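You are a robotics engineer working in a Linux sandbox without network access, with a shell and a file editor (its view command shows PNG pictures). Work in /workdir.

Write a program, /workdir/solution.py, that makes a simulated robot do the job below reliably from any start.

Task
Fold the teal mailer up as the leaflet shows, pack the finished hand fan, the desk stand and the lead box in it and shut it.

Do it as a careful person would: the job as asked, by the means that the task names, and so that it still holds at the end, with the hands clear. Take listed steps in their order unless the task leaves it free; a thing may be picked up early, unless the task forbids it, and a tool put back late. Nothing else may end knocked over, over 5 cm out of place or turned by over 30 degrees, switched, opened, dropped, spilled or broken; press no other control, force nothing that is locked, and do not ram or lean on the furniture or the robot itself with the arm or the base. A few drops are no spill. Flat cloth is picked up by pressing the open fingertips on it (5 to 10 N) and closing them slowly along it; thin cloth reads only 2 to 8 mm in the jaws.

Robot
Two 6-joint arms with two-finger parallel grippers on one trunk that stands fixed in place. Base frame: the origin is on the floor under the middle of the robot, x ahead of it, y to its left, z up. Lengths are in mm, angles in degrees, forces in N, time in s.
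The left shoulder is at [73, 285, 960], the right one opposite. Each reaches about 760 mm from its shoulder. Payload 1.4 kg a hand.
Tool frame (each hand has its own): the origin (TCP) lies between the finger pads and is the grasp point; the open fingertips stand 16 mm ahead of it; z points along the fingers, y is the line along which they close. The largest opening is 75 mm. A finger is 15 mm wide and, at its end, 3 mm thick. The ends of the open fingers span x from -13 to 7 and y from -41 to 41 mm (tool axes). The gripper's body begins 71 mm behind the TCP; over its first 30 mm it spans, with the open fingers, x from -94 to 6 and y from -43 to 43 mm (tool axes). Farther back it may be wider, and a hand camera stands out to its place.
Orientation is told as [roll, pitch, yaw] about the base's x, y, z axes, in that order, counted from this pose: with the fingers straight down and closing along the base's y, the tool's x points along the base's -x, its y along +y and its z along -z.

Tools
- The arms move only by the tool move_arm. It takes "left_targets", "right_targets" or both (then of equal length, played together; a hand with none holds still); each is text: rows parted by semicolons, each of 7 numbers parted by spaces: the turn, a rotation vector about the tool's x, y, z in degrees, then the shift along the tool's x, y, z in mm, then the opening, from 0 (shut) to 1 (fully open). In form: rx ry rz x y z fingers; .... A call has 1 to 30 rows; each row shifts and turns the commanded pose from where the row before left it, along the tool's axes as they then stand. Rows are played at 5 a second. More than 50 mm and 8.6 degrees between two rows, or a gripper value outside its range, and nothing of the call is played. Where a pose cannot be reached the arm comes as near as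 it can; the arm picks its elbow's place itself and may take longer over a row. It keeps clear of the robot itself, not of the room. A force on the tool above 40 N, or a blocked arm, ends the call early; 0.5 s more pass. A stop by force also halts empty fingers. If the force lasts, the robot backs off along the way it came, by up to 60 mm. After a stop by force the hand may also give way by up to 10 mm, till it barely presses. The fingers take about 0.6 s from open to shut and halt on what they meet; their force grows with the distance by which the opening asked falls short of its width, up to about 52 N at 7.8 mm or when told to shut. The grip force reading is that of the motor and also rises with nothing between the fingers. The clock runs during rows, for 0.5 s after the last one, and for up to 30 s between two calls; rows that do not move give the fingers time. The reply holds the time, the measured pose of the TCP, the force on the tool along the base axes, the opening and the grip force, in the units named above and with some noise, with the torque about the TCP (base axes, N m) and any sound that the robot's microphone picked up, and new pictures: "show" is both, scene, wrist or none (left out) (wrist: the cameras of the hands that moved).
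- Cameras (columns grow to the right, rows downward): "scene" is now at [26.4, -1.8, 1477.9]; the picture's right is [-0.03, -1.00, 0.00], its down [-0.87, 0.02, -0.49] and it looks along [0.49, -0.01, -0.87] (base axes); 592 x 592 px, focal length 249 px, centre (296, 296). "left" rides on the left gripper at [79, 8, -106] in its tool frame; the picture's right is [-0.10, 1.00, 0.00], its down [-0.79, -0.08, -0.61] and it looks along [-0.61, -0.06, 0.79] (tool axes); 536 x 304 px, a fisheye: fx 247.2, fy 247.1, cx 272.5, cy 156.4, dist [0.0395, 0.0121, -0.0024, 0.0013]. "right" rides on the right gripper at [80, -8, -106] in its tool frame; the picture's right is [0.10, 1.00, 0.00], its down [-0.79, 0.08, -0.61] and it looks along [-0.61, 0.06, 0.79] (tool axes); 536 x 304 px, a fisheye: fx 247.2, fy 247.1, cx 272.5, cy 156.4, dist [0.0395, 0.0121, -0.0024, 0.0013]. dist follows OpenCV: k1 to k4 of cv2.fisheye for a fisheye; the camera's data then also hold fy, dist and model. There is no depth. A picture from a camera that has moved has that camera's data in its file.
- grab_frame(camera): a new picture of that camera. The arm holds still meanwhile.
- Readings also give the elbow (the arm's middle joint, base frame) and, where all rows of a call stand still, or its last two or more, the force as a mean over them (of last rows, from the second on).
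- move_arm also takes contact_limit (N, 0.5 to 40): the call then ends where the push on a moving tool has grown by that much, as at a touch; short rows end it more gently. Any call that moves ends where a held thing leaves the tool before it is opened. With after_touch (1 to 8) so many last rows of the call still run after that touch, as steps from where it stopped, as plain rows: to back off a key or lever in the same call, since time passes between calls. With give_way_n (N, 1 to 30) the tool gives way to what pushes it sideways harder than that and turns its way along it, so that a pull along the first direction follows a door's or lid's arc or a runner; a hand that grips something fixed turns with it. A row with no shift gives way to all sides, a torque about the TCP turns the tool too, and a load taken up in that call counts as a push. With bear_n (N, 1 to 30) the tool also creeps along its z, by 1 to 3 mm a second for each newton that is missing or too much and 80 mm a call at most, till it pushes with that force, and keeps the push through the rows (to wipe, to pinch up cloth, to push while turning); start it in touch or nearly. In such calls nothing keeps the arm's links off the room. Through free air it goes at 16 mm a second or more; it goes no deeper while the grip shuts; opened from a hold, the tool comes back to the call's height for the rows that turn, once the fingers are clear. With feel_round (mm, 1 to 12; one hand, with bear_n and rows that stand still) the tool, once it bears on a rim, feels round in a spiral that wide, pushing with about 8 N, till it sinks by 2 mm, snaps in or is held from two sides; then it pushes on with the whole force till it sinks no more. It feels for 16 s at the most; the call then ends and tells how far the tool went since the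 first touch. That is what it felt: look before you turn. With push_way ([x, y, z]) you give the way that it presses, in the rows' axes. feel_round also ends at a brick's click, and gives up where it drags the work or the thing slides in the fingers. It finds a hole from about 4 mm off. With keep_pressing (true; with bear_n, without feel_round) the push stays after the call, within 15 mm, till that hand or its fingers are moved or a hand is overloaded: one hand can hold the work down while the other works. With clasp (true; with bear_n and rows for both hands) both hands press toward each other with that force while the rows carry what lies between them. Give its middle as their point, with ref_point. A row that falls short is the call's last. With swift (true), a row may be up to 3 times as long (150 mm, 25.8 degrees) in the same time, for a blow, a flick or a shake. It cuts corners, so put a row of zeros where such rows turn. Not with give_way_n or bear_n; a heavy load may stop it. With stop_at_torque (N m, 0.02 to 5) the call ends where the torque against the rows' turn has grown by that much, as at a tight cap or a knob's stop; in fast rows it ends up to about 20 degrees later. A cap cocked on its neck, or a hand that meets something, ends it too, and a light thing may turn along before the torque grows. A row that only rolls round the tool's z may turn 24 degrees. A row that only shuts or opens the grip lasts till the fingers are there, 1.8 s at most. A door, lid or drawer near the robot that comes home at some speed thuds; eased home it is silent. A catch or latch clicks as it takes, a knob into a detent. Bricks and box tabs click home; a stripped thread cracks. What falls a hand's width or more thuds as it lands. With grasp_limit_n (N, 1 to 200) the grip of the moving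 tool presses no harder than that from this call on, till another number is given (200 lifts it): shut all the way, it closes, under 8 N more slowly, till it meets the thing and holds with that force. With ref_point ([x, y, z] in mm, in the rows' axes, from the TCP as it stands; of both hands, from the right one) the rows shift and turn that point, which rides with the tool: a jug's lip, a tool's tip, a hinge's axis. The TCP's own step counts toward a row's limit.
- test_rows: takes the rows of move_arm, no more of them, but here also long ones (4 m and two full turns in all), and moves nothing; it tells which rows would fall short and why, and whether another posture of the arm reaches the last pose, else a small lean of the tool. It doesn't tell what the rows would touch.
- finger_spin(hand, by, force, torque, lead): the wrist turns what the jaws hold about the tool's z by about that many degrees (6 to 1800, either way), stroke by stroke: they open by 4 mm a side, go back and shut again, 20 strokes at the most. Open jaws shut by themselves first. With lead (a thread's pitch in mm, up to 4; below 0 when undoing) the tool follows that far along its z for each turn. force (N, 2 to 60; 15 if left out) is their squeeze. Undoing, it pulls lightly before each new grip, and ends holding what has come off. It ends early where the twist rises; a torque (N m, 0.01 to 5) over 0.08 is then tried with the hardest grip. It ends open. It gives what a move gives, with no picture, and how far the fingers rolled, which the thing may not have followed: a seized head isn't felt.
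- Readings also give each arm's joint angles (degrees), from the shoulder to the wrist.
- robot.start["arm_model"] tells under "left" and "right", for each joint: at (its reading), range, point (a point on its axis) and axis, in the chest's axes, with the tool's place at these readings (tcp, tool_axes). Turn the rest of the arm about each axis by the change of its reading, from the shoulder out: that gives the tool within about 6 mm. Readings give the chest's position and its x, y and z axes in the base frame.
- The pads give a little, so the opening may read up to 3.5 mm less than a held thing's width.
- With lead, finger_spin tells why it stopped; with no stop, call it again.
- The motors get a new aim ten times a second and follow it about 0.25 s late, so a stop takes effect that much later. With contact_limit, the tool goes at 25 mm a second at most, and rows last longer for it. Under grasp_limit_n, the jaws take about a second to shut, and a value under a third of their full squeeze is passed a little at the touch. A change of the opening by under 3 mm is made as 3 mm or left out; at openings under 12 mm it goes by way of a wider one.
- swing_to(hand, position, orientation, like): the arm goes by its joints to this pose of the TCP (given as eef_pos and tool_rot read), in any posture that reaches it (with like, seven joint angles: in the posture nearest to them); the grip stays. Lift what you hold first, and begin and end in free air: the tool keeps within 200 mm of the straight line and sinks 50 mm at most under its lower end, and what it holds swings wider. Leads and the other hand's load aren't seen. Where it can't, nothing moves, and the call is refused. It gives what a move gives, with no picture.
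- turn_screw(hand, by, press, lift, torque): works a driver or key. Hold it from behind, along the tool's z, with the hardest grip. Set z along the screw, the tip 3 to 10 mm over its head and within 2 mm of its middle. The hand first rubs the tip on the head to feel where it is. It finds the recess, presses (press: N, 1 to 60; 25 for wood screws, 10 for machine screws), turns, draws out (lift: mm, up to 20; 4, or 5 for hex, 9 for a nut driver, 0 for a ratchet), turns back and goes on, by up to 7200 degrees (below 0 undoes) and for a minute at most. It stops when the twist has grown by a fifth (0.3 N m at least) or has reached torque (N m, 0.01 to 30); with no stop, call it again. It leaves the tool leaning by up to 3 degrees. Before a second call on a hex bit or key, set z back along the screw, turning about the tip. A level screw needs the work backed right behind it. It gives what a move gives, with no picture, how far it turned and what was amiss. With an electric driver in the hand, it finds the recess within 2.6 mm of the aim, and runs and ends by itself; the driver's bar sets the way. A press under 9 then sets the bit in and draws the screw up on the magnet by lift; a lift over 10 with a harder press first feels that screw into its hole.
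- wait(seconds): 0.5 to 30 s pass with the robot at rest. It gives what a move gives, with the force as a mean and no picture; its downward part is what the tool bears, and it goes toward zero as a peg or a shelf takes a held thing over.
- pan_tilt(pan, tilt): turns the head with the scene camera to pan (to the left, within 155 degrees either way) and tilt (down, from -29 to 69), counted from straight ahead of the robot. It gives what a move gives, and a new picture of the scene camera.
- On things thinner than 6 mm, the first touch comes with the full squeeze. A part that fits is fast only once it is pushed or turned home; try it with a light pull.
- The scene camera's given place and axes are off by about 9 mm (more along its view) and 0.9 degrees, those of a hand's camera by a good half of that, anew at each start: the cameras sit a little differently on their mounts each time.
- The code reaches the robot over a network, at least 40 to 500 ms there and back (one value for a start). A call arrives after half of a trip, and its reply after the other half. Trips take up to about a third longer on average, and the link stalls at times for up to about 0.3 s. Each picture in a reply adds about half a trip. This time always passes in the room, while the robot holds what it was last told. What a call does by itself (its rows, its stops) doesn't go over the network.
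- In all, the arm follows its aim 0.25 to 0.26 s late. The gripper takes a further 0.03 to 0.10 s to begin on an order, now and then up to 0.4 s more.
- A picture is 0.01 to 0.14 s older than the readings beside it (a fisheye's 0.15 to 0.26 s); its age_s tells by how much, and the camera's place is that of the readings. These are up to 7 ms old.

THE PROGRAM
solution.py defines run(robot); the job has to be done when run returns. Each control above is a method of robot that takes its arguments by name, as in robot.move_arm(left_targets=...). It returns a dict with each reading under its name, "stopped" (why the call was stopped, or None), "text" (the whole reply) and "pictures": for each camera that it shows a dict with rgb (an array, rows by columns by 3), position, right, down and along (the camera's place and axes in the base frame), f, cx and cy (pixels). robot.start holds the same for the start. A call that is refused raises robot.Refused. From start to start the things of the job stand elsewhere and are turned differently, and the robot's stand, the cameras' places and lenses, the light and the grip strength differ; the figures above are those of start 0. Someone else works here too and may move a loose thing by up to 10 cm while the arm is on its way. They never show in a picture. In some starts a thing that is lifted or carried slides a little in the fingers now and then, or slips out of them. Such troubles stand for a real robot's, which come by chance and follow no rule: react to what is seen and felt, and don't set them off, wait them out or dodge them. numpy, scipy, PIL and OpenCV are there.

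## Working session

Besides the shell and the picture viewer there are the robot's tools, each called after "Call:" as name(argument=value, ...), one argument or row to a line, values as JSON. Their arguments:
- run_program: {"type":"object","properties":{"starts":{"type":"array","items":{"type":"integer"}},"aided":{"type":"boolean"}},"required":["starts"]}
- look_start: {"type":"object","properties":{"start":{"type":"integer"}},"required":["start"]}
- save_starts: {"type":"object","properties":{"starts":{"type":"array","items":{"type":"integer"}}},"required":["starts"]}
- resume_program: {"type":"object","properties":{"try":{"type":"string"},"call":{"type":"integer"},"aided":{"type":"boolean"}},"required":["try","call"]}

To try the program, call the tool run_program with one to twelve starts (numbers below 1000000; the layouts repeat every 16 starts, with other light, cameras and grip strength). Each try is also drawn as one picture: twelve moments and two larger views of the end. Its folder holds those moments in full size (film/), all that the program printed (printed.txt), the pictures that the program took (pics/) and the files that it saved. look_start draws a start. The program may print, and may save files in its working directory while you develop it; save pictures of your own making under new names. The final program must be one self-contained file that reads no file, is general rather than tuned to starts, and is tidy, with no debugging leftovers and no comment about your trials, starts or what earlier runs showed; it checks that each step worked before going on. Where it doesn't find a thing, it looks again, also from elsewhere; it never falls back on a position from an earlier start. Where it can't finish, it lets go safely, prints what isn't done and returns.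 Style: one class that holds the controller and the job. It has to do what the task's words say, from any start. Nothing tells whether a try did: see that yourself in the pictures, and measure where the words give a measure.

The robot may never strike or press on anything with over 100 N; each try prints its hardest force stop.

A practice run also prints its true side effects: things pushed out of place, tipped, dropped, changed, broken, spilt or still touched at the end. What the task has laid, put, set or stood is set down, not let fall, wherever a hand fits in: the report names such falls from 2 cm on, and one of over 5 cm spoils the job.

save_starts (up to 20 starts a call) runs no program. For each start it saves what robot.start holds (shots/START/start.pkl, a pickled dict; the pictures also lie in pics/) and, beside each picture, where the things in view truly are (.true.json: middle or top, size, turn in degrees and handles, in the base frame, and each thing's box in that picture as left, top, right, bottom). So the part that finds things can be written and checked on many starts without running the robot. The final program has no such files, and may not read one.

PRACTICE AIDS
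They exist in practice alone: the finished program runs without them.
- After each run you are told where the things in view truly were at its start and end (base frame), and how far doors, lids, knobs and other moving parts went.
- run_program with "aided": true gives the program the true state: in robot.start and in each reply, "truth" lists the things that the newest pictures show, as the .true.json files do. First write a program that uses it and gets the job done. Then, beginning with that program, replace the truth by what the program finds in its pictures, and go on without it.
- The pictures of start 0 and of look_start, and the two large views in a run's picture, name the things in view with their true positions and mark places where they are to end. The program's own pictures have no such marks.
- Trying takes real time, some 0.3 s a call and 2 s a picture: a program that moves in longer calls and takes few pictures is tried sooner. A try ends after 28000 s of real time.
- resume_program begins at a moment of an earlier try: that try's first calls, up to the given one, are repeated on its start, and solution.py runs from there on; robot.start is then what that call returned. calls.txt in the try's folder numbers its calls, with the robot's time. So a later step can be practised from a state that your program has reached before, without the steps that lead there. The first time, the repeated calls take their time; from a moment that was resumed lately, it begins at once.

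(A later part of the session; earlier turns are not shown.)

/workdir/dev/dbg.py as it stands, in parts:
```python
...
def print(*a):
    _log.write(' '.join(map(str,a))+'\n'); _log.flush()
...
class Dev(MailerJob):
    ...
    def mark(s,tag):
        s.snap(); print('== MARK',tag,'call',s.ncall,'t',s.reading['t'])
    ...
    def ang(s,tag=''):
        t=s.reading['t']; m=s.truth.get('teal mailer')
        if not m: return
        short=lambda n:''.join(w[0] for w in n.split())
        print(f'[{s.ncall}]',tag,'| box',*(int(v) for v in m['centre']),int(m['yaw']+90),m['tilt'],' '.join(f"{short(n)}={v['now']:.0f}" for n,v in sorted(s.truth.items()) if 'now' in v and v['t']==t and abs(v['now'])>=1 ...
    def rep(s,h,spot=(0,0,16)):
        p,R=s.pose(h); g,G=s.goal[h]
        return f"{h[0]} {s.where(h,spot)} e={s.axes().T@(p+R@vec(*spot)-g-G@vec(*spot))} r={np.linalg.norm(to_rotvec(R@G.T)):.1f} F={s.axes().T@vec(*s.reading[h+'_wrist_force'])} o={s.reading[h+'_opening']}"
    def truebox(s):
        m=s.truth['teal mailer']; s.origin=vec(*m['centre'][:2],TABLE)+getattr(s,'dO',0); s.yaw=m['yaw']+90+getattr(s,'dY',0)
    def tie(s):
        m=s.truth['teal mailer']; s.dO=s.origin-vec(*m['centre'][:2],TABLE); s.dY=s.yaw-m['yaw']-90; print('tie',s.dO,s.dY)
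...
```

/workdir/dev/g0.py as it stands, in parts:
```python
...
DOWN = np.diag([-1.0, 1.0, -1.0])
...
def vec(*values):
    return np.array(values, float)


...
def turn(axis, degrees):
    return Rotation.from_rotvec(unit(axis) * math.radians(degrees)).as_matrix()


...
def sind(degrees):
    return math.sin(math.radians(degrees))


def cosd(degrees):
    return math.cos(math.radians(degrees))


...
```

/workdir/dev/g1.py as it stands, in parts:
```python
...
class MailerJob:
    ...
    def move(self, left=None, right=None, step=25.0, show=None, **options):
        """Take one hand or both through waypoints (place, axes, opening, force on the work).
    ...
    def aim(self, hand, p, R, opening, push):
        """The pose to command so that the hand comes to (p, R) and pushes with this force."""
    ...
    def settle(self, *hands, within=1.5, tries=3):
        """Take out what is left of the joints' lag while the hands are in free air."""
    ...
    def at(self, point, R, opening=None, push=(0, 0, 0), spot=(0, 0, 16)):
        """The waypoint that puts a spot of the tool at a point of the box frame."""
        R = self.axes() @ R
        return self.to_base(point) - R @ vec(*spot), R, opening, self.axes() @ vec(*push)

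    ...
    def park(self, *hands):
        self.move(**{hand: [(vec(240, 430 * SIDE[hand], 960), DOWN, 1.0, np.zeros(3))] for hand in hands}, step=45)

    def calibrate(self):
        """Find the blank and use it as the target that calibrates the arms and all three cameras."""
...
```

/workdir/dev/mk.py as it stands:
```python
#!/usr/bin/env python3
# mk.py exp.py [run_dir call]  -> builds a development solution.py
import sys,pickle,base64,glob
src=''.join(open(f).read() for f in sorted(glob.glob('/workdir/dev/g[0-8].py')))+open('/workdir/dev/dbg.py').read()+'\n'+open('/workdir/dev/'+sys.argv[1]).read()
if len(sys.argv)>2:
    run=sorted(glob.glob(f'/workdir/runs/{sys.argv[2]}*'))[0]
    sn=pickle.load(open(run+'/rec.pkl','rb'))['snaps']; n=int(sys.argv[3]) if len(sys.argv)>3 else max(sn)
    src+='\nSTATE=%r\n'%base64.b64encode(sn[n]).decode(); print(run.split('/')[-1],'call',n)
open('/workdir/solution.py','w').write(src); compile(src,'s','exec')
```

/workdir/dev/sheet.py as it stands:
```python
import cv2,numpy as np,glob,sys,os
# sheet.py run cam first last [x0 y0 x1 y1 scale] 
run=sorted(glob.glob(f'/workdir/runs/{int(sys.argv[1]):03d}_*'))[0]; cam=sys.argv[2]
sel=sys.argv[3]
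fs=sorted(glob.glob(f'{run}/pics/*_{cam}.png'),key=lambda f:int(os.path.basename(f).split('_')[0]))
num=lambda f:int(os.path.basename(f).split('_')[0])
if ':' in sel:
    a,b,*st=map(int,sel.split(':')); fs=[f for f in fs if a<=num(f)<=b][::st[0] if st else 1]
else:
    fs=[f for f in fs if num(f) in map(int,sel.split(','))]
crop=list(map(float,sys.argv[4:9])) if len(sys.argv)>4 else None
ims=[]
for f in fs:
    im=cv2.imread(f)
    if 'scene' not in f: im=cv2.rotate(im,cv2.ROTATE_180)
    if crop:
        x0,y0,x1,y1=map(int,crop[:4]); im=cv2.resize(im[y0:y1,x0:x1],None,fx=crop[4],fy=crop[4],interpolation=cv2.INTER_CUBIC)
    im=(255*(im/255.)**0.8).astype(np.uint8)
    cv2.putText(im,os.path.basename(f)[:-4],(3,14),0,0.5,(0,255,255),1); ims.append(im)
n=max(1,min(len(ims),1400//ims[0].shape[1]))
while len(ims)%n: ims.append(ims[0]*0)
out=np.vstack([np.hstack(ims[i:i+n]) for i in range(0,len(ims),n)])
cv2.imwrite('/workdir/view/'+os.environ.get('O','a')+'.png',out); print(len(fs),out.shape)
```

```bash
cd /workdir; cat runs/008*/log.txt; tail -3 runs/008*/calls.txt
```

```text
calibrated 10 0.87 1.97 [360.2 -79.3 740. ] -1.63796836252762 {'left': array([ 1.2, -2.1,  2.7, -3.7, -0.4,  2.2,  0. ,  0. , -0.1,  0.7,  1.1,  0. , -0.8, -0.4,  4.4, -0. ,  0.6,  0.2]), 'right': array([-1.1, -0.5, -1.6,  2.3,  1.3,  0.9,  0. ,  0.2,  0.5,  1.2,  0.4,  0. ,  5.9,  0.2, -3.9, -0. ,  0.4,  0. ])}
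tie [-1.8 -7.3  0. ] -1.6379683625276158
cpu 2.4952575359999996
== MARK cal call 23 t 40.6
l [-0.7 58.9 92.8] e=[-0.7 -1.1  2.8] r=0.4 F=[-3.4  3.4  0.4] o=0.0
l [-3.5 61.  32.9] e=[-3.5  1.   2.9] r=0.5 F=[ 0.  -0.9  1.8] o=0.0
28 l [ 0.2 61.6 30.7] e=[0.2 1.6 0.7] r=0.5 F=[-2.1  1.4 -0.6] o=0.0
0N l [ 1.3 60.8  8.1] e=[1.3 0.8 5.1] r=0.4 F=[-1.1  0.1  7.3] o=0.0
(0, 0, -5) l [ 0.9 60.9  7.8] e=[0.9 0.9 4.8] r=0.4 F=[-1.2 -0.2 12.2] o=0.0
(0, 0, -12) l [ 0.6 61.3  7.5] e=[0.6 1.3 4.5] r=0.2 F=[ 0.8 -2.2 20.5] o=0.0
(3, 0, -12) l [ 1.8 61.3  7. ] e=[1.8 1.3 4. ] r=0.4 F=[-4.1 -0.4 18.6] o=0.0
(0, 3, -12) l [ 1.1 62.7  7.4] e=[1.1 2.7 4.4] r=0.4 F=[ 0.3 -3.5 20.5] o=0.0
(0, 0, -12) l [ 0.2 61.1  7.3] e=[0.2 1.1 4.3] r=0.3 F=[ 1.1 -0.8 19.7] o=0.0
cam off [-2.9  1.8 -2.9] [ 0.1 -0.1 -0.1]
[41]  | box 362 -72 741 0 0 
l [ 18.4 154.7  81.1] e=[-1.6  4.7 -8.9] r=1.5 F=[ 2.5 -0.5 -0.8] o=0.0
l [ 14.1 153.1  26.6] e=[-5.9  3.1 -3.4] r=1.2 F=[ 0.6 -0.3 -0.3] o=0.0
47 l [ 19.5 151.   28.7] e=[-0.5  1.  -1.3] r=0.4 F=[-0.7 -0.7 -0.9] o=0.0
0N l [ 25.  149.1   6. ] e=[ 5.  -0.9  3. ] r=0.7 F=[1.1 0.6 3.7] o=0.0
(0, 0, -5) l [ 24.9 149.3   5.3] e=[ 4.9 -0.7  2.3] r=1.0 F=[-0.1  0.8  7. ] o=0.0
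(0, 0, -12) l [ 23.9 149.5   4. ] e=[ 3.9 -0.5  1. ] r=0.9 F=[-0.   1.2 14.7] o=0.0
(3, 0, -12) l [ 25.6 150.5   3.9] e=[5.6 0.5 0.9] r=1.1 F=[-4.   2.6 14. ] o=0.0
(0, 3, -12) l [ 24.7 151.2   3.7] e=[4.7 1.2 0.7] r=1.1 F=[-0.2  0.2 16.2] o=0.0
(0, 0, -12) l [ 23.8 149.5   4.3] e=[ 3.8 -0.5  1.3] r=1.2 F=[-0.6  1.4 15.3] o=0.0
cam off [ 1.4  1.7 -0.2] [-0.8  0.1 -0.1]
[60]  | box 362 -72 741 0 0 
r [  2.5 -57.9  87.9] e=[ 2.5  2.1 -2.1] r=1.0 F=[-1.1 -0.5 -1.1] o=0.0
r [ -1.7 -58.1  30.4] e=[-1.7  1.9  0.4] r=0.6 F=[-0.4  0.4 -0.2] o=0.0
67 r [ -3.8 -61.9  28.7] e=[-3.8 -1.9 -1.3] r=0.8 F=[-1.8  0.5 -1.5] o=0.0
0N r [  1.3 -59.1   5.2] e=[1.3 0.9 2.2] r=0.9 F=[0.8 1.6 6. ] o=0.0
(0, 0, -5) r [  0.9 -58.8   4.5] e=[0.9 1.2 1.5] r=0.7 F=[-1.6 -0.2 11.3] o=0.0
(0, 0, -12) r [  0.5 -58.4   3.4] e=[0.5 1.6 0.4] r=0.7 F=[-1.9 -0.5 17.3] o=0.0
(3, 0, -12) r [  1.5 -59.4   3.7] e=[1.5 0.6 0.7] r=0.8 F=[-4.2  1.5 15.8] o=0.0
(0, 3, -12) r [ -0.4 -56.1   3.7] e=[-0.4  3.9  0.7] r=0.9 F=[-0.5 -0.7 16.9] o=0.0
(0, 0, -12) r [  0.5 -58.5   3.6] e=[0.5 1.5 0.6] r=0.8 F=[ 1.5  2.9 18.2] o=0.0
cam off [ 0.4 -0.8  1.5] [-0.3  0.   0.3]
[80]  | box 362 -72 741 0 0 
r [  15.3 -153.2   85.2] e=[-4.7 -3.2 -4.8] r=1.5 F=[ 0.5 -1.   0.4] o=0.0
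r [  16.8 -150.9   29.2] e=[-3.2 -0.9 -0.8] r=0.6 F=[0.4 0.4 0. ] o=0.0
85 r [  20.3 -150.6   29.8] e=[ 0.3 -0.6 -0.2] r=0.6 F=[-1.9  1.3  0.2] o=0.0
0N r [  24.1 -150.     4.6] e=[4.1 0.  1.6] r=1.0 F=[ 0.5 -1.2  3.4] o=0.0
(0, 0, -5) r [  23.6 -150.3    3.8] e=[ 3.6 -0.3  0.8] r=1.1 F=[ 0.  -0.9  8.3] o=0.0
(0, 0, -12) r [  23.1 -150.6    2.3] e=[ 3.1 -0.6 -0.7] r=1.1 F=[-0.7 -1.5 15.6] o=0.0
(3, 0, -12) r [  24.2 -151.2    2.5] e=[ 4.2 -1.2 -0.5] r=1.2 F=[-3.2 -0.8 14.1] o=0.0
(0, 3, -12) r [  23.2 -149.7    2.6] e=[ 3.2  0.3 -0.4] r=1.2 F=[ 0.2 -4.2 14.2] o=0.0
(0, 0, -12) r [  23.2 -150.7    2.4] e=[ 3.2 -0.7 -0.6] r=1.1 F=[ 1.  -1.8 15. ] o=0.0
cam off [-0.1 -1.4  3.9] [ 0.6  0.2 -0.1]
[98]  | box 362 -72 741 0 0 
== MARK end call 100 t 154.2
98 149.7 s grab_frame
99 152.0 s move_arm
100 154.2 s move_arm
```

```bash
cd /workdir
cat > dev/e7.py <<'E'
def exp(s):
    s.calibrate(); s.tie(); s.mark('cal')
    k=int(np.argmin([abs(s.origin[1]-y) for y in (-72,16,-107,107)]))
    lean=(6,12,20,30)[k]; print('lean',lean)
    def lift(h,o,hinge,out,L,R0,Fn,angles,hold,Rh):
        "out: horizontal unit vector from the hinge to the free edge"
        ax=np.cross(out,Z)
        sg=np.sign(R0[:,1]@out); spot=(0,37.5*sg,16)
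        def R(a): return turn(ax,-lean+a*0.5)@R0
        def P(a,r): return hinge+out*r*cosd(a)+Z*(r*sind(a)+1)
        s.move(**{h:[s.at(P(0,L+12)+Z*50,R(0),1,spot=spot)],o:[s.at(hold+Z*50,Rh,0)]},step=40)
        s.move(**{h:[s.at(P(0,L+10)+Z*12,R(0),1,spot=spot)],o:[s.at(hold+Z*12,Rh,0)]}); s.settle(h,o)
        s.move(**{h:[s.at(P(0,L+10),R(0),1,(0,0,-2),spot)],o:[s.at(hold,Rh,0,(0,0,-15))]},step=6); print('  down',s.rep(h,spot))
        s.move(**{h:[s.at(P(0,L),R(0),1,-out*3+vec(0,0,-1),spot),s.at(P(0,L),R(0),1,-out*Fn,spot)],o:[s.at(hold,Rh,0,vec(0,0,-15)),s.at(hold,Rh,0,vec(0,0,-15)+out*(Fn-5))]},step=4,show='wrist'); print('  push',s.rep(h,spot)); s.ang()
        prev=0
        for a in angles:
            s.move(**{h:[s.at(P(b,L),R(b),1,-Fn*(out*cosd(b)+Z*sind(b)),spot) for b in np.arange(prev+5,a+1,5)]},step=8,show='wrist'); prev=a
            s.ang(f'  {a} '+s.rep(h,spot))
        s.move(**{h:[s.at(P(a,L),R(a),1,spot=spot),s.at(P(a,L+25)+Z*30,R(a),1,spot=spot)]},show='both'); s.ang('  released')
        s.move(**{o:[s.at(hold,Rh,0),s.at(hold+Z*80,Rh,0)],h:[s.at(P(a,L+25)+Z*80,R(a),1,spot=spot)]}); s.truebox()
    lift('left','right',vec(0,182,0),Y,67,DOWN,8,(15,30,50),vec(0,-20,3),turn(X,20)@turn(Z,45)@DOWN); s.mark('a')
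    s.park('left','right')
    lift('right','left',vec(-64,-50,0),-X,64.3,turn(Z,90)@DOWN,8,(15,30,50),vec(20,50,3),turn(X,-25)@turn(Z,-80)@DOWN)
E
dev/mk.py e7.py
```

```text
(no output)
```

Call:
run_program(
  starts=[15,5,0,10],
  aided=true,
)

```text
start 15: the program ran to its end; ended at 82 s after 48 calls; force stops 0; side effects: fan box is still touched; fan box front is still touched; picture: runs/009_start15/film.png
truly, at the start (base frame, mm): teal mailer middle [362.0, -72.0, 741.0], turned -90.0 degrees; finished hand fan middle [521.0, 265.0, 762.0], turned -39.0 degrees; teal mailer inside top [366.0, -72.0, 743.0], turned -90.0 degrees; desk stand middle [258.0, -361.0, 753.0], turned -4.0 degrees; lead box middle [552.0, -306.0, 751.0], turned 95.0 degrees; teal mailer left front ear middle [267.0, 67.0, 741.0], turned to -0.0 degrees (shut 90.0, open 0.0); teal mailer left outer wall middle [362.0, 74.0, 741.0], turned to 0.0 degrees (shut 90.0, open 0.0); teal mailer front wall middle [266.0, -72.0, 741.0], turned to 0.0 degrees (shut 90.0, open 0.0); teal mailer left wall top middle [363.0, 110.0, 741.0], turned to 0.0 degrees (shut 90.0, open 0.0); teal mailer right outer wall middle [361.0, -218.0, 741.0], turned to 0.0 degrees (shut 90.0, open 0.0); teal mailer right wall top middle [361.0, -254.0, 741.0], turned to 0.0 degrees (shut 90.0, open 0.0); teal mailer right front ear middle [266.0, -211.0, 741.0], turned to -0.0 degrees (shut 90.0, open 0.0); teal mailer left inner wall middle [363.0, 145.0, 741.0], turned to 0.0 degrees (shut 90.0, open 0.0); teal mailer right inner wall middle [361.0, -289.0, 741.0], turned to 0.0 degrees (shut 90.0, open 0.0); teal mailer right back ear middle [457.0, -211.0, 741.0], turned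 to 0.0 degrees (shut 90.0, open 0.0); teal mailer left back ear middle [458.0, 66.0, 741.0], turned to 0.0 degrees (shut 90.0, open 0.0)
truly, at the end (base frame, mm): teal mailer middle [363.0, -73.0, 741.0], turned -90.0 degrees; finished hand fan middle [521.0, 265.0, 762.0], turned -39.0 degrees; teal mailer inside top [367.0, -73.0, 743.0], turned -90.0 degrees; desk stand middle [258.0, -361.0, 753.0], turned -4.0 degrees; lead box middle [552.0, -306.0, 751.0], turned 95.0 degrees; teal mailer front wall middle [266.0, -73.0, 742.0], turned to 0.0 degrees (shut 90.0, open 0.0); teal mailer right front ear middle [267.0, -211.0, 742.0], turned to 0.0 degrees (shut 90.0, open 0.0); teal mailer left outer wall middle [362.0, 73.0, 742.0], turned to 0.1 degrees (shut 90.0, open 0.0); teal mailer back wall middle [459.0, -72.0, 741.0], turned to 0.0 degrees (shut 90.0, open 0.0); teal mailer left back ear middle [458.0, 66.0, 741.0], turned to 0.0 degrees (shut 90.0, open 0.0); teal mailer left wall top middle [362.0, 109.0, 742.0], turned to 4.0 degrees (shut 90.0, open 0.0); teal mailer right outer wall middle [363.0, -219.0, 742.0], turned to 0.0 degrees (shut 90.0, open 0.0); teal mailer left front ear middle [267.0, 66.0, 742.0], turned to 0.0 degrees (shut 90.0, open 0.0); teal mailer left inner wall middle [362.0, 144.0, 747.0], turned to 5.4 degrees (shut 90.0, open 0.0); teal mailer right wall top middle [363.0, -254.0, 742.0], turned to -0.0 degrees (shut 90.0, open 0.0); teal mailer lid middle [554.0, -72.0, 742.0], turned to -0.0 degrees (shut 90.0, open 0.0)
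truly, parts that move: teal mailer left front ear turns from 90 (shut) to 0 (open) degrees: -0 at the start, -0 to -0 on the way, 0 at the end; teal mailer left outer wall turns from 90 (shut) to 0 (open) degrees: 0 at the start, 0 to 2.4 on the way, 0.1 at the end; teal mailer front wall turns from 90 (shut) to 0 (open) degrees: 0 at the start, 0 to 0 on the way, 0 at the end; teal mailer left wall top turns from 90 (shut) to 0 (open) degrees: 0 at the start, 0 to 19.9 on the way, 4 at the end; teal mailer right outer wall turns from 90 (shut) to 0 (open) degrees: 0 at the start, 0 to 0 on the way, 0 at the end; teal mailer right wall top turns from 90 (shut) to 0 (open) degrees: 0 at the start, 0 to 0 on the way, -0 at the end; teal mailer right front ear turns from 90 (shut) to 0 (open) degrees: -0 at the start, -0 to -0 on the way, 0 at the end; teal mailer left inner wall turns from 90 (shut) to 0 (open) degrees: 0 at the start, 0 to 21.4 on the way, 5.4 at the end

start 5: the program ran to its end; ended at 74 s after 46 calls; force stops 0; side effects: fan box is still touched; picture: runs/009_start5/film.png
truly, at the start (base frame, mm): teal mailer middle [382.0, 16.0, 741.0], turned -84.0 degrees; finished hand fan middle [464.0, 368.0, 762.0], turned 22.0 degrees; teal mailer inside top [386.0, 16.0, 743.0], turned -84.0 degrees; desk stand middle [654.0, -219.0, 753.0], turned -115.0 degrees; lead box middle [561.0, -212.0, 751.0], turned -129.0 degrees; teal mailer left front ear middle [272.0, 143.0, 741.0], turned to -0.0 degrees (shut 90.0, open 0.0); teal mailer front wall middle [286.0, 5.0, 741.0], turned to 0.0 degrees (shut 90.0, open 0.0); teal mailer left outer wall middle [365.0, 161.0, 741.0], turned to 0.0 degrees (shut 90.0, open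 0.0); teal mailer left wall top middle [361.0, 196.0, 741.0], turned to 0.0 degrees (shut 90.0, open 0.0); teal mailer left inner wall middle [357.0, 232.0, 741.0], turned to 0.0 degrees (shut 90.0, open 0.0); folded orange t-shirt middle [460.0, -524.0, 769.0], turned -89.0 degrees; folded orange t-shirt middle [466.0, -532.0, 749.0], turned -91.0 degrees; teal mailer left back ear middle [461.0, 164.0, 741.0], turned to 0.0 degrees (shut 90.0, open 0.0); teal mailer right front ear middle [303.0, -133.0, 741.0], turned to -0.0 degrees (shut 90.0, open 0.0); teal mailer back wall middle [478.0, 27.0, 741.0], turned to -0.0 degrees (shut 90.0, open 0.0); teal mailer right outer wall middle [398.0, -129.0, 741.0], turned to 0.0 degrees (shut 90.0, open 0.0)
truly, at the end (base frame, mm): teal mailer middle [386.0, 14.0, 741.0], turned -82.0 degrees; finished hand fan middle [464.0, 368.0, 762.0], turned 22.0 degrees; desk stand middle [654.0, -219.0, 753.0], turned -115.0 degrees; lead box middle [561.0, -212.0, 751.0], turned -129.0 degrees; teal mailer front wall middle [290.0, 1.0, 742.0], turned to 0.9 degrees (shut 90.0, open 0.0); teal mailer left outer wall middle [365.0, 159.0, 741.0], turned to 0.0 degrees (shut 90.0, open 0.0); teal mailer back wall middle [481.0, 28.0, 741.0], turned to 0.0 degrees (shut 90.0, open 0.0); teal mailer right front ear middle [311.0, -137.0, 742.0], turned to 0.0 degrees (shut 90.0, open 0.0); teal mailer left back ear middle [460.0, 165.0, 742.0], turned to 0.0 degrees (shut 90.0, open 0.0); teal mailer left wall top middle [359.0, 194.0, 742.0], turned to 3.0 degrees (shut 90.0, open 0.0); teal mailer right outer wall middle [407.0, -130.0, 742.0], turned to 0.0 degrees (shut 90.0, open 0.0); teal mailer left front ear middle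 [271.0, 138.0, 742.0], turned to 0.0 degrees (shut 90.0, open 0.0); teal mailer left inner wall middle [354.0, 229.0, 745.0], turned to 2.2 degrees (shut 90.0, open 0.0); teal mailer right wall top middle [412.0, -166.0, 742.0], turned to -0.0 degrees (shut 90.0, open 0.0); teal mailer lid middle [575.0, 42.0, 742.0], turned to -0.0 degrees (shut 90.0, open 0.0); teal mailer left lid wing middle [558.0, 167.0, 742.0], turned to 0.0 degrees (shut 90.0, open 0.0)
truly, parts that move: teal mailer left front ear turns from 90 (shut) to 0 (open) degrees: -0 at the start, -0 to -0 on the way, 0 at the end; teal mailer front wall turns from 90 (shut) to 0 (open) degrees: 0 at the start, 0 to 0.9 on the way, 0.9 at the end; teal mailer left outer wall turns from 90 (shut) to 0 (open) degrees: 0 at the start, 0 to 2 on the way, 0 at the end; teal mailer left wall top turns from 90 (shut) to 0 (open) degrees: 0 at the start, 0 to 10.6 on the way, 3 at the end; teal mailer left inner wall turns from 90 (shut) to 0 (open) degrees: 0 at the start, 0 to 10.4 on the way, 2.2 at the end; teal mailer left back ear turns from 90 (shut) to 0 (open) degrees: 0 at the start, 0 to 0 on the way, 0 at the end; teal mailer right front ear turns from 90 (shut) to 0 (open) degrees: -0 at the start, -0 to -0 on the way, 0 at the end; teal mailer back wall turns from 90 (shut) to 0 (open) degrees: -0 at the start, -0 to -0 on the way, 0 at the end

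start 0: the program ran to its end; ended at 80 s after 48 calls; force stops 0; side effects: none; picture: runs/009_start0/film.png
truly, at the start (base frame, mm): teal mailer middle [402.0, -107.0, 741.0], turned -88.0 degrees; finished hand fan middle [641.0, 224.0, 762.0], turned 95.0 degrees; teal mailer inside top [406.0, -107.0, 743.0], turned -88.0 degrees; desk stand middle [478.0, -407.0, 753.0], turned -51.0 degrees; lead box middle [575.0, -397.0, 751.0], turned 175.0 degrees; teal mailer left front ear middle [303.0, 29.0, 741.0], turned to -0.0 degrees (shut 90.0, open 0.0); teal mailer front wall middle [306.0, -109.0, 741.0], turned to 0.0 degrees (shut 90.0, open 0.0); teal mailer left outer wall middle [398.0, 39.0, 741.0], turned to 0.0 degrees (shut 90.0, open 0.0); teal mailer left wall top middle [397.0, 75.0, 741.0], turned to 0.0 degrees (shut 90.0, open 0.0); teal mailer left inner wall middle [396.0, 110.0, 741.0], turned to 0.0 degrees (shut 90.0, open 0.0); teal mailer left back ear middle [493.0, 35.0, 741.0], turned to 0.0 degrees (shut 90.0, open 0.0); folded orange t-shirt middle [510.0, -624.0, 769.0], turned -89.0 degrees; teal mailer right front ear middle [311.0, -248.0, 741.0], turned to -0.0 degrees (shut 90.0, open 0.0); folded orange t-shirt middle [516.0, -632.0, 749.0], turned -91.0 degrees; teal mailer back wall middle [499.0, -104.0, 741.0], turned to -0.0 degrees (shut 90.0, open 0.0); teal mailer right outer wall middle [406.0, -253.0, 741.0], turned to 0.0 degrees (shut 90.0, open 0.0)
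truly, at the end (base frame, mm): teal mailer middle [409.0, -110.0, 741.0], turned -85.0 degrees; finished hand fan middle [641.0, 224.0, 762.0], turned 95.0 degrees; teal mailer inside top [413.0, -109.0, 743.0], turned -85.0 degrees; desk stand middle [478.0, -407.0, 753.0], turned -51.0 degrees; lead box middle [575.0, -397.0, 751.0], turned 175.0 degrees; teal mailer left outer wall middle [396.0, 36.0, 742.0], turned to 0.1 degrees (shut 90.0, open 0.0); teal mailer back wall middle [505.0, -102.0, 742.0], turned to 0.0 degrees (shut 90.0, open 0.0); teal mailer left back ear middle [492.0, 36.0, 742.0], turned to 0.0 degrees (shut 90.0, open 0.0); teal mailer left wall top middle [393.0, 71.0, 742.0], turned to 0.6 degrees (shut 90.0, open 0.0); teal mailer front wall middle [313.0, -118.0, 742.0], turned to 0.0 degrees (shut 90.0, open 0.0); teal mailer left front ear middle [302.0, 20.0, 742.0], turned to 0.0 degrees (shut 90.0, open 0.0); teal mailer left inner wall middle [391.0, 107.0, 742.0], turned to -0.8 degrees (shut 90.0, open 0.0); teal mailer right front ear middle [325.0, -256.0, 742.0], turned to 0.0 degrees (shut 90.0, open 0.0); teal mailer lid middle [600.0, -94.0, 742.0], turned to -0.0 degrees (shut 90.0, open 0.0); teal mailer left lid wing middle [590.0, 32.0, 742.0], turned to 0.0 degrees (shut 90.0, open 0.0); teal mailer right outer wall middle [421.0, -255.0, 742.0], turned to 0.0 degrees (shut 90.0, open 0.0)
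truly, parts that move: teal mailer left front ear turns from 90 (shut) to 0 (open) degrees: -0 at the start, -0 to -0 on the way, 0 at the end; teal mailer front wall turns from 90 (shut) to 0 (open) degrees: 0 at the start, 0 to 13.5 on the way, 0 at the end; teal mailer left outer wall turns from 90 (shut) to 0 (open) degrees: 0 at the start, 0 to 2.7 on the way, 0.1 at the end; teal mailer left wall top turns from 90 (shut) to 0 (open) degrees: 0 at the start, 0 to 15.7 on the way, 0.6 at the end; teal mailer left inner wall turns from 90 (shut) to 0 (open) degrees: 0 at the start, -1.1 to 14.9 on the way, -0.8 at the end; teal mailer left back ear turns from 90 (shut) to 0 (open) degrees: 0 at the start, 0 to 0 on the way, 0 at the end; teal mailer right front ear turns from 90 (shut) to 0 (open) degrees: -0 at the start, -0 to -0 on the way, 0 at the end; teal mailer back wall turns from 90 (shut) to 0 (open) degrees: -0 at the start, -0 to -0 on the way, 0 at the end

start 10: the program ran to its end; ended at 75 s after 48 calls; force stops 0; side effects: fan box is still touched; picture: runs/009_start10/film.png
truly, at the start (base frame, mm): teal mailer middle [395.0, 107.0, 741.0], turned -100.0 degrees; finished hand fan middle [456.0, 464.0, 762.0], turned -155.0 degrees; teal mailer inside top [399.0, 107.0, 743.0], turned -100.0 degrees; desk stand middle [418.0, -201.0, 753.0], turned -65.0 degrees; lead box middle [625.0, -131.0, 751.0], turned 55.0 degrees; teal mailer left front ear middle [324.0, 260.0, 741.0], turned to -0.0 degrees (shut 90.0, open 0.0); teal mailer right front ear middle [277.0, -13.0, 741.0], turned to -0.0 degrees (shut 90.0, open 0.0); teal mailer left outer wall middle [419.0, 251.0, 741.0], turned to 0.0 degrees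 (shut 90.0, open 0.0); teal mailer front wall middle [300.0, 123.0, 741.0], turned to 0.0 degrees (shut 90.0, open 0.0); teal mailer right wall top middle [364.0, -72.0, 741.0], turned to 0.0 degrees (shut 90.0, open 0.0); teal mailer right inner wall middle [358.0, -107.0, 741.0], turned to 0.0 degrees (shut 90.0, open 0.0); teal mailer right outer wall middle [370.0, -37.0, 741.0], turned to 0.0 degrees (shut 90.0, open 0.0); teal mailer left wall top middle [425.0, 286.0, 741.0], turned to 0.0 degrees (shut 90.0, open 0.0); teal mailer left inner wall middle [431.0, 321.0, 741.0], turned to 0.0 degrees (shut 90.0, open 0.0); teal mailer left back ear middle [512.0, 228.0, 741.0], turned to 0.0 degrees (shut 90.0, open 0.0); teal mailer right back ear middle [465.0, -45.0, 741.0], turned to 0.0 degrees (shut 90.0, open 0.0)
truly, at the end (base frame, mm): teal mailer middle [399.0, 105.0, 741.0], turned -97.0 degrees; finished hand fan middle [456.0, 464.0, 762.0], turned -155.0 degrees; lead box middle [625.0, -131.0, 751.0], turned 55.0 degrees; teal mailer front wall middle [304.0, 117.0, 742.0], turned to 0.0 degrees (shut 90.0, open 0.0); teal mailer left outer wall middle [418.0, 250.0, 741.0], turned to 0.0 degrees (shut 90.0, open 0.0); teal mailer back wall middle [495.0, 92.0, 741.0], turned to 0.0 degrees (shut 90.0, open 0.0); teal mailer right front ear middle [287.0, -20.0, 742.0], turned to 0.0 degrees (shut 90.0, open 0.0); teal mailer left back ear middle [512.0, 230.0, 742.0], turned to 0.0 degrees (shut 90.0, open 0.0); teal mailer right outer wall middle [380.0, -40.0, 742.0], turned to 0.1 degrees (shut 90.0, open 0.0); teal mailer left wall top middle [423.0, 285.0, 742.0], turned to 1.0 degrees (shut 90.0, open 0.0); teal mailer left front ear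 middle [323.0, 255.0, 742.0], turned to 0.0 degrees (shut 90.0, open 0.0); teal mailer right wall top middle [376.0, -75.0, 742.0], turned to -0.0 degrees (shut 90.0, open 0.0); teal mailer left inner wall middle [428.0, 320.0, 743.0], turned to 1.1 degrees (shut 90.0, open 0.0); teal mailer lid middle [589.0, 80.0, 742.0], turned to -0.0 degrees (shut 90.0, open 0.0); teal mailer right inner wall middle [371.0, -110.0, 742.0], turned to -0.0 degrees (shut 90.0, open 0.0); teal mailer left lid wing middle [607.0, 205.0, 742.0], turned to 0.0 degrees (shut 90.0, open 0.0)
truly, parts that move: teal mailer left front ear turns from 90 (shut) to 0 (open) degrees: -0 at the start, -0 to -0 on the way, 0 at the end; teal mailer right front ear turns from 90 (shut) to 0 (open) degrees: -0 at the start, -0 to -0 on the way, 0 at the end; teal mailer left outer wall turns from 90 (shut) to 0 (open) degrees: 0 at the start, 0 to 0.1 on the way, 0 at the end; teal mailer front wall turns from 90 (shut) to 0 (open) degrees: 0 at the start, 0 to 0.1 on the way, 0 at the end; teal mailer right wall top turns from 90 (shut) to 0 (open) degrees: 0 at the start, 0 to 0 on the way, -0 at the end; teal mailer right inner wall turns from 90 (shut) to 0 (open) degrees: 0 at the start, 0 to 0 on the way, -0 at the end; teal mailer right outer wall turns from 90 (shut) to 0 (open) degrees: 0 at the start, 0 to 0.1 on the way, 0.1 at the end; teal mailer left wall top turns from 90 (shut) to 0 (open) degrees: 0 at the start, 0 to 1.1 on the way, 1 at the end
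```

```bash
cd /workdir; for d in runs/009*; do echo $d; cut -c1-190 $d/log.txt; done
```

```text
runs/009_start0
calibrated 10 0.96 2.5 [ 409.4 -110.7  740. ] 0.6404217751948802 {'left': array([ 1. , -1.9,  2.5, -5. ,  0.6, -1.1,  0. ,  0. , -0.1,  0.9,  1.5,  0. ,  3.7,  5.3, -1.5,  0.4,  0.3, -0.2]),
tie [ 7.4 -3.7  0. ] -1.3595782248051194
== MARK cal call 23 t 38.6
lean 20
  down l [ -1.  259.6   1.7] e=[-1.   0.6  0.7] r=0.2 F=[-0.1  0.5  5.5] o=74.9
  push l [  0.3 246.4   2.4] e=[ 0.3 -2.6  1.4] r=0.5 F=[-2.6  7.   1.3] o=75.0
[30]  | box 402 -107 741 2 0 
[31]   15 l [  0.7 244.6  17.3] e=[ 0.7 -2.1 -1.1] r=0.8 F=[-0.6  7.7  0.2] o=75.0 | box 402 -107 741 2 0 liw=5 low=2 lwt=5
[32]   30 l [  1.  241.6  28.6] e=[ 1.   1.5 -5.9] r=0.8 F=[-1.7  7.6  1.2] o=75.0 | box 402 -107 741 2 0 liw=9 low=2 lwt=9
[33]   50 l [  2.1 234.3  42.4] e=[  2.1   9.2 -10. ] r=1.6 F=[-1.9  8.5  1.5] o=75.0 | box 402 -107 741 2 0 liw=15 low=3 lwt=16
[34]   released | box 402 -107 741 2 0 liw=-1
== MARK a call 35 t 59.1
  down r [-140.4  -52.4   -1.5] e=[-2.1 -2.4 -2.5] r=0.5 F=[-0.3  0.6  0.3] o=74.8
  push r [-124.2  -49.2    2.5] e=[4.1 0.8 1.5] r=0.4 F=[-7.1 -1.7  0.5] o=75.0
[43]  | box 404 -107 741 2 0 liw=-1
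[44]   15 r [-116.   -56.5   17.4] e=[10.1 -6.5 -0.2] r=2.7 F=[-6.2 -1.6 -2.5] o=75.0 | box 409 -110 741 5 0 fw=14
[45]   30 r [-88.3 -42.6  36.6] e=[31.4  7.4  3.4] r=7.1 F=[-5.4 -1.3  2.8] o=74.6 | box 409 -110 741 5 0 
  # 46 move_arm TEXT None ['right hand out of reach, approached as far as the arm can: row 2 (row 2: the arm would meet the other arm; short by 2.0 mm and 3.0 degrees)']
[46]   50 r [-91.4 -43.8  38.9] e=[0. 0. 0.] r=0.0 F=[-6.1 -1.2  3.2] o=74.5 | box 409 -110 741 5 0 
  # 47 move_arm TEXT None ['right hand out of reach, approached as far as the arm can: row 1 (row 1: the arm would meet the other arm; short by 8.0 mm and 6.0 degrees)']
[47]   released | box 409 -110 741 5 0 
  # 48 move_arm TEXT None ['left hand out of reach, approached as far as the arm can: row 8 (row 8: the arm would meet the other arm; short by 18.0 mm and 0.0 degrees)', 'the right forearm l
== MARK end call 48 t 80.4
runs/009_start10
calibrated 10 1.82 5.72 [399.3 103.9 740. ] -10.653744556956806 {'left': array([ 0.3, -0.9,  2.5, -3.1, -1.3, -4.1,  0. , -0.1, -0.6,  1.7,  1.4, -0. ,  1.5,  0.8,  0.6,  0.2, -0.4,  0.1]), 
tie [ 4.3 -3.1  0. ] -0.6537445569568092
== MARK cal call 23 t 36.0
lean 30
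  down l [  0.4 259.4   2.1] e=[0.4 0.4 1.1] r=0.8 F=[-1.1  0.5  4.3] o=74.9
  push l [  1.3 245.8   3.1] e=[ 1.3 -3.2  2.1] r=0.8 F=[2.9 7.9 1.2] o=75.0
[30]  | box 395 107 741 -10 0 
[31]   15 l [  0.  237.4  11.5] e=[ 0.  -9.3 -6.8] r=1.9 F=[ 2.4  2.9 -0.9] o=75.0 | box 395 107 741 -10 0 liw=1 lwt=1
[32]   30 l [ -7.3 204.2  24. ] e=[ -7.3 -35.9 -10.5] r=6.9 F=[ 3.   1.1 -0.5] o=75.0 | box 395 107 741 -10 0 liw=1 lwt=1
[33]   50 l [ -6.9 197.6  33.1] e=[ -6.9 -27.5 -19.2] r=5.8 F=[ 2.5  0.9 -0.4] o=75.0 | box 395 107 741 -10 0 liw=1 lwt=1
[34]   released | box 395 107 741 -10 0 liw=1 lwt=1
== MARK a call 35 t 55.6
  down r [-139.1  -48.1    5.9] e=[-0.8  1.9  4.9] r=0.8 F=[-0.8 -0.5  4.4] o=74.9
  push r [-122.4  -50.     6.5] e=[ 5.9 -0.   5.5] r=0.8 F=[-6.8 -3.5  0.6] o=75.0
[43]  | box 398 106 741 -8 0 liw=1 lwt=1
[44]   15 r [-88.6 -58.3  20.6] e=[37.5 -8.3  2.9] r=6.6 F=[ 0.1  0.1 -1.6] o=75.0 | box 399 105 741 -7 0 liw=1 lwt=1
[45]   30 r [-86.6 -59.3  29.3] e=[33.1 -9.3 -3.9] r=5.8 F=[-0.6 -2.1  0. ] o=75.0 | box 399 105 741 -7 0 liw=1 lwt=1
  # 46 move_arm TEXT None ['right hand out of reach, approached as far as the arm can: row 4 (row 4: the arm would meet the other arm; short by 2.0 mm and 3.0 degrees)']
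[46]   50 r [-91.8 -57.3  41.2] e=[-0. -0. -0.] r=0.0 F=[-2.7 -4.7  1.7] o=74.8 | box 399 105 741 -7 0 liw=1 lwt=1
  # 47 move_arm TEXT None ['right hand out of reach, approached as far as the arm can: row 1 (row 1: the arm would meet the other arm; short by 6.0 mm and 4.0 degrees)']
[47]   released | box 399 105 741 -7 0 liw=1 lwt=1
  # 48 move_arm TEXT None ['right hand out of reach, approached as far as the arm can: row 1 (row 1: the arm would meet the other arm; short by 29.0 mm and 2.0 degrees)']
== MARK end call 48 t 75.0
runs/009_start15
calibrated 10 0.75 1.87 [360.6 -78.7 740. ] -1.6272331954262231 {'left': array([ 1.1, -2.2,  2.5, -3.5, -0.5,  2.2,  0. ,  0.1, -0.1,  0.5,  1. ,  0. , -0.7, -0.2,  4.6, -0.1,  0.5,  0.2]), 
tie [-1.4 -6.7  0. ] -1.6272331954262285
== MARK cal call 23 t 40.5
lean 6
  down l [  2.6 256.6   2.5] e=[ 2.6 -2.4  1.5] r=0.8 F=[1.9 0.8 6.1] o=75.1
  push l [  1.6 244.5   3.1] e=[ 1.6 -4.5  2.1] r=0.9 F=[-1.9  8.   0.1] o=75.1
[30]  | box 362 -72 741 0 0 
[31]   15 l [  1.8 243.2  18.8] e=[ 1.8 -3.5  0.4] r=1.1 F=[-1.6  8.7  0.9] o=75.1 | box 362 -72 741 0 0 liw=4 low=2 lwt=5
[32]   30 l [  2.3 239.6  31.5] e=[ 2.3 -0.4 -3. ] r=0.9 F=[-2.7  8.7  1.6] o=75.1 | box 362 -72 741 0 0 liw=10 low=2 lwt=10
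[33]   50 l [  3.2 228.9  47.1] e=[ 3.2  3.8 -5.2] r=1.1 F=[-0.6  9.1  3.2] o=75.1 | box 362 -72 741 0 0 liw=21 lwt=20
[34]   released | box 362 -72 741 0 0 liw=5 lwt=4
== MARK a call 35 t 62.1
  down r [-136.1  -46.2    4. ] e=[2.2 3.8 3. ] r=0.9 F=[ 0.5  1.1 11.5] o=74.7
  # 43 move_arm TEXT None ['left hand out of reach, approached as far as the arm can: row 5 (row 5: the arm would meet the other arm; short by 5.0 mm and 1.0 degrees)']
  push r [-123.9  -50.4    4.8] e=[ 0. -0.  0.] r=0.0 F=[-6.2 -0.6  1.8] o=75.1
[43]  | box 362 -72 741 0 0 liw=5 lwt=4
  # 44 move_arm TEXT None ['right hand out of reach, approached as far as the arm can: row 1 (row 1: the arm would meet the other arm; short by 10.0 mm and 1.0 degrees)']
[44]   15 r [-123.7  -50.4    4.9] e=[0. 0. 0.] r=0.0 F=[-7.9 -1.3  1.7] o=75.1 | box 362 -72 741 0 0 liw=5 lwt=4
  # 45 move_arm TEXT None ['right hand out of reach, approached as far as the arm can: row 1 (row 1: the arm would meet the other arm; short by 12.0 mm and 2.0 degrees)']
[45]   30 r [-123.6  -50.5    4.9] e=[-0.  0. -0.] r=0.0 F=[-6.9 -1.6  1.7] o=75.1 | box 362 -72 741 0 0 liw=5 lwt=4
  # 46 move_arm TEXT None ['right hand out of reach, approached as far as the arm can: row 1 (row 1: the arm would meet the other arm; short by 10.0 mm and 4.0 degrees)']
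[46]   50 r [-123.6  -50.5    4.9] e=[-0.  0. -0.] r=0.0 F=[-7.7 -1.   1.4] o=75.1 | box 362 -72 741 0 0 liw=5 lwt=4
  # 47 move_arm TEXT None ['right hand out of reach, approached as far as the arm can: row 1 (row 1: the arm would meet the other arm; short by 6.0 mm and 8.0 degrees)']
[47]   released | box 363 -73 741 0 0 liw=5 lwt=4
  # 48 move_arm TEXT None ['left hand out of reach, approached as far as the arm can: row 1 (row 1: the arm would meet the other arm; short by 8.0 mm and 1.0 degrees)', 'right hand out of re
== MARK end call 48 t 82.2
runs/009_start5
calibrated 9 1.06 3.62 [383.3  15.5 740. ] 6.057963401793512 {'left': array([ 0.2, -1.8,  0.1, -0.8,  0.4, -1.9,  0. ,  0.3,  0.2,  1.1,  1.1,  0. ,  7.1,  5.5, -1.3, -0.2,  0.5,  0.1]), 'ri
tie [ 1.3 -0.5  0. ] 0.05796340179351489
== MARK cal call 21 t 35.0
lean 12
  down l [  3.2 259.1   2.9] e=[3.2 0.1 1.9] r=1.0 F=[0.4 0.9 6.2] o=75.0
  push l [  4.1 245.8   3.4] e=[ 4.1 -3.2  2.4] r=0.9 F=[-2.6  7.7  3.4] o=75.0
[28]  | box 382 16 741 6 0 
[29]   15 l [  4.  244.9  14.8] e=[ 4.  -1.8 -3.5] r=1.2 F=[1.  6.6 0. ] o=75.0 | box 382 16 741 6 0 liw=3 low=2 lwt=3
[30]   30 l [  3.7 240.4  31.7] e=[ 3.7  0.4 -2.8] r=1.0 F=[-1.8  7.   2. ] o=75.0 | box 382 16 741 6 0 liw=10 low=2 lwt=11
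[31]   50 l [  2.2 218.1  43.9] e=[ 2.2 -6.9 -8.5] r=1.7 F=[-1.2  0.3  1.2] o=75.0 | box 382 16 741 6 0 liw=2 lwt=3
[32]   released | box 382 16 741 6 0 liw=2 lwt=3
== MARK a call 33 t 54.9
  down r [-136.4  -46.6    4.5] e=[1.9 3.4 3.5] r=0.9 F=[0.  1.  7.4] o=74.8
  push r [-123.3  -49.8    5.4] e=[5.  0.2 4.4] r=0.4 F=[-7.4 -2.3 -0.3] o=75.0
[41]  | box 383 15 741 7 0 liw=2 lwt=3
[42]   15 r [-91.9 -40.8  14.5] e=[34.2  9.2 -3.1] r=12.0 F=[-1.1 -1.   1.6] o=74.9 | box 386 14 741 8 0 liw=2 lwt=3
[43]   30 r [-91.6 -40.9  14.6] e=[ 28.1   9.1 -18.6] r=19.5 F=[-0.6 -1.   0.8] o=74.9 | box 386 14 741 8 0 liw=2 lwt=3
  # 44 move_arm TEXT None ['right hand out of reach, approached as far as the arm can: row 1 (row 1: the arm would meet the other arm; short by 2.0 mm and 3.0 degrees)']
[44]   50 r [-91.5 -40.9  14.6] e=[ 0. -0. -0.] r=0.0 F=[-1.  -0.5  0.7] o=74.9 | box 386 14 741 8 0 liw=2 lwt=3
  # 45 move_arm TEXT None ['right hand out of reach, approached as far as the arm can: row 1 (row 1: the arm would meet the other arm; short by 5.0 mm and 8.0 degrees)']
[45]   released | box 386 14 741 8 0 liw=2 lwt=3
  # 46 move_arm TEXT None ['right hand out of reach, approached as far as the arm can: row 1 (row 1: the arm would meet the other arm; short by 29.0 mm and 5.0 degrees)']
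== MARK end call 46 t 73.7
```

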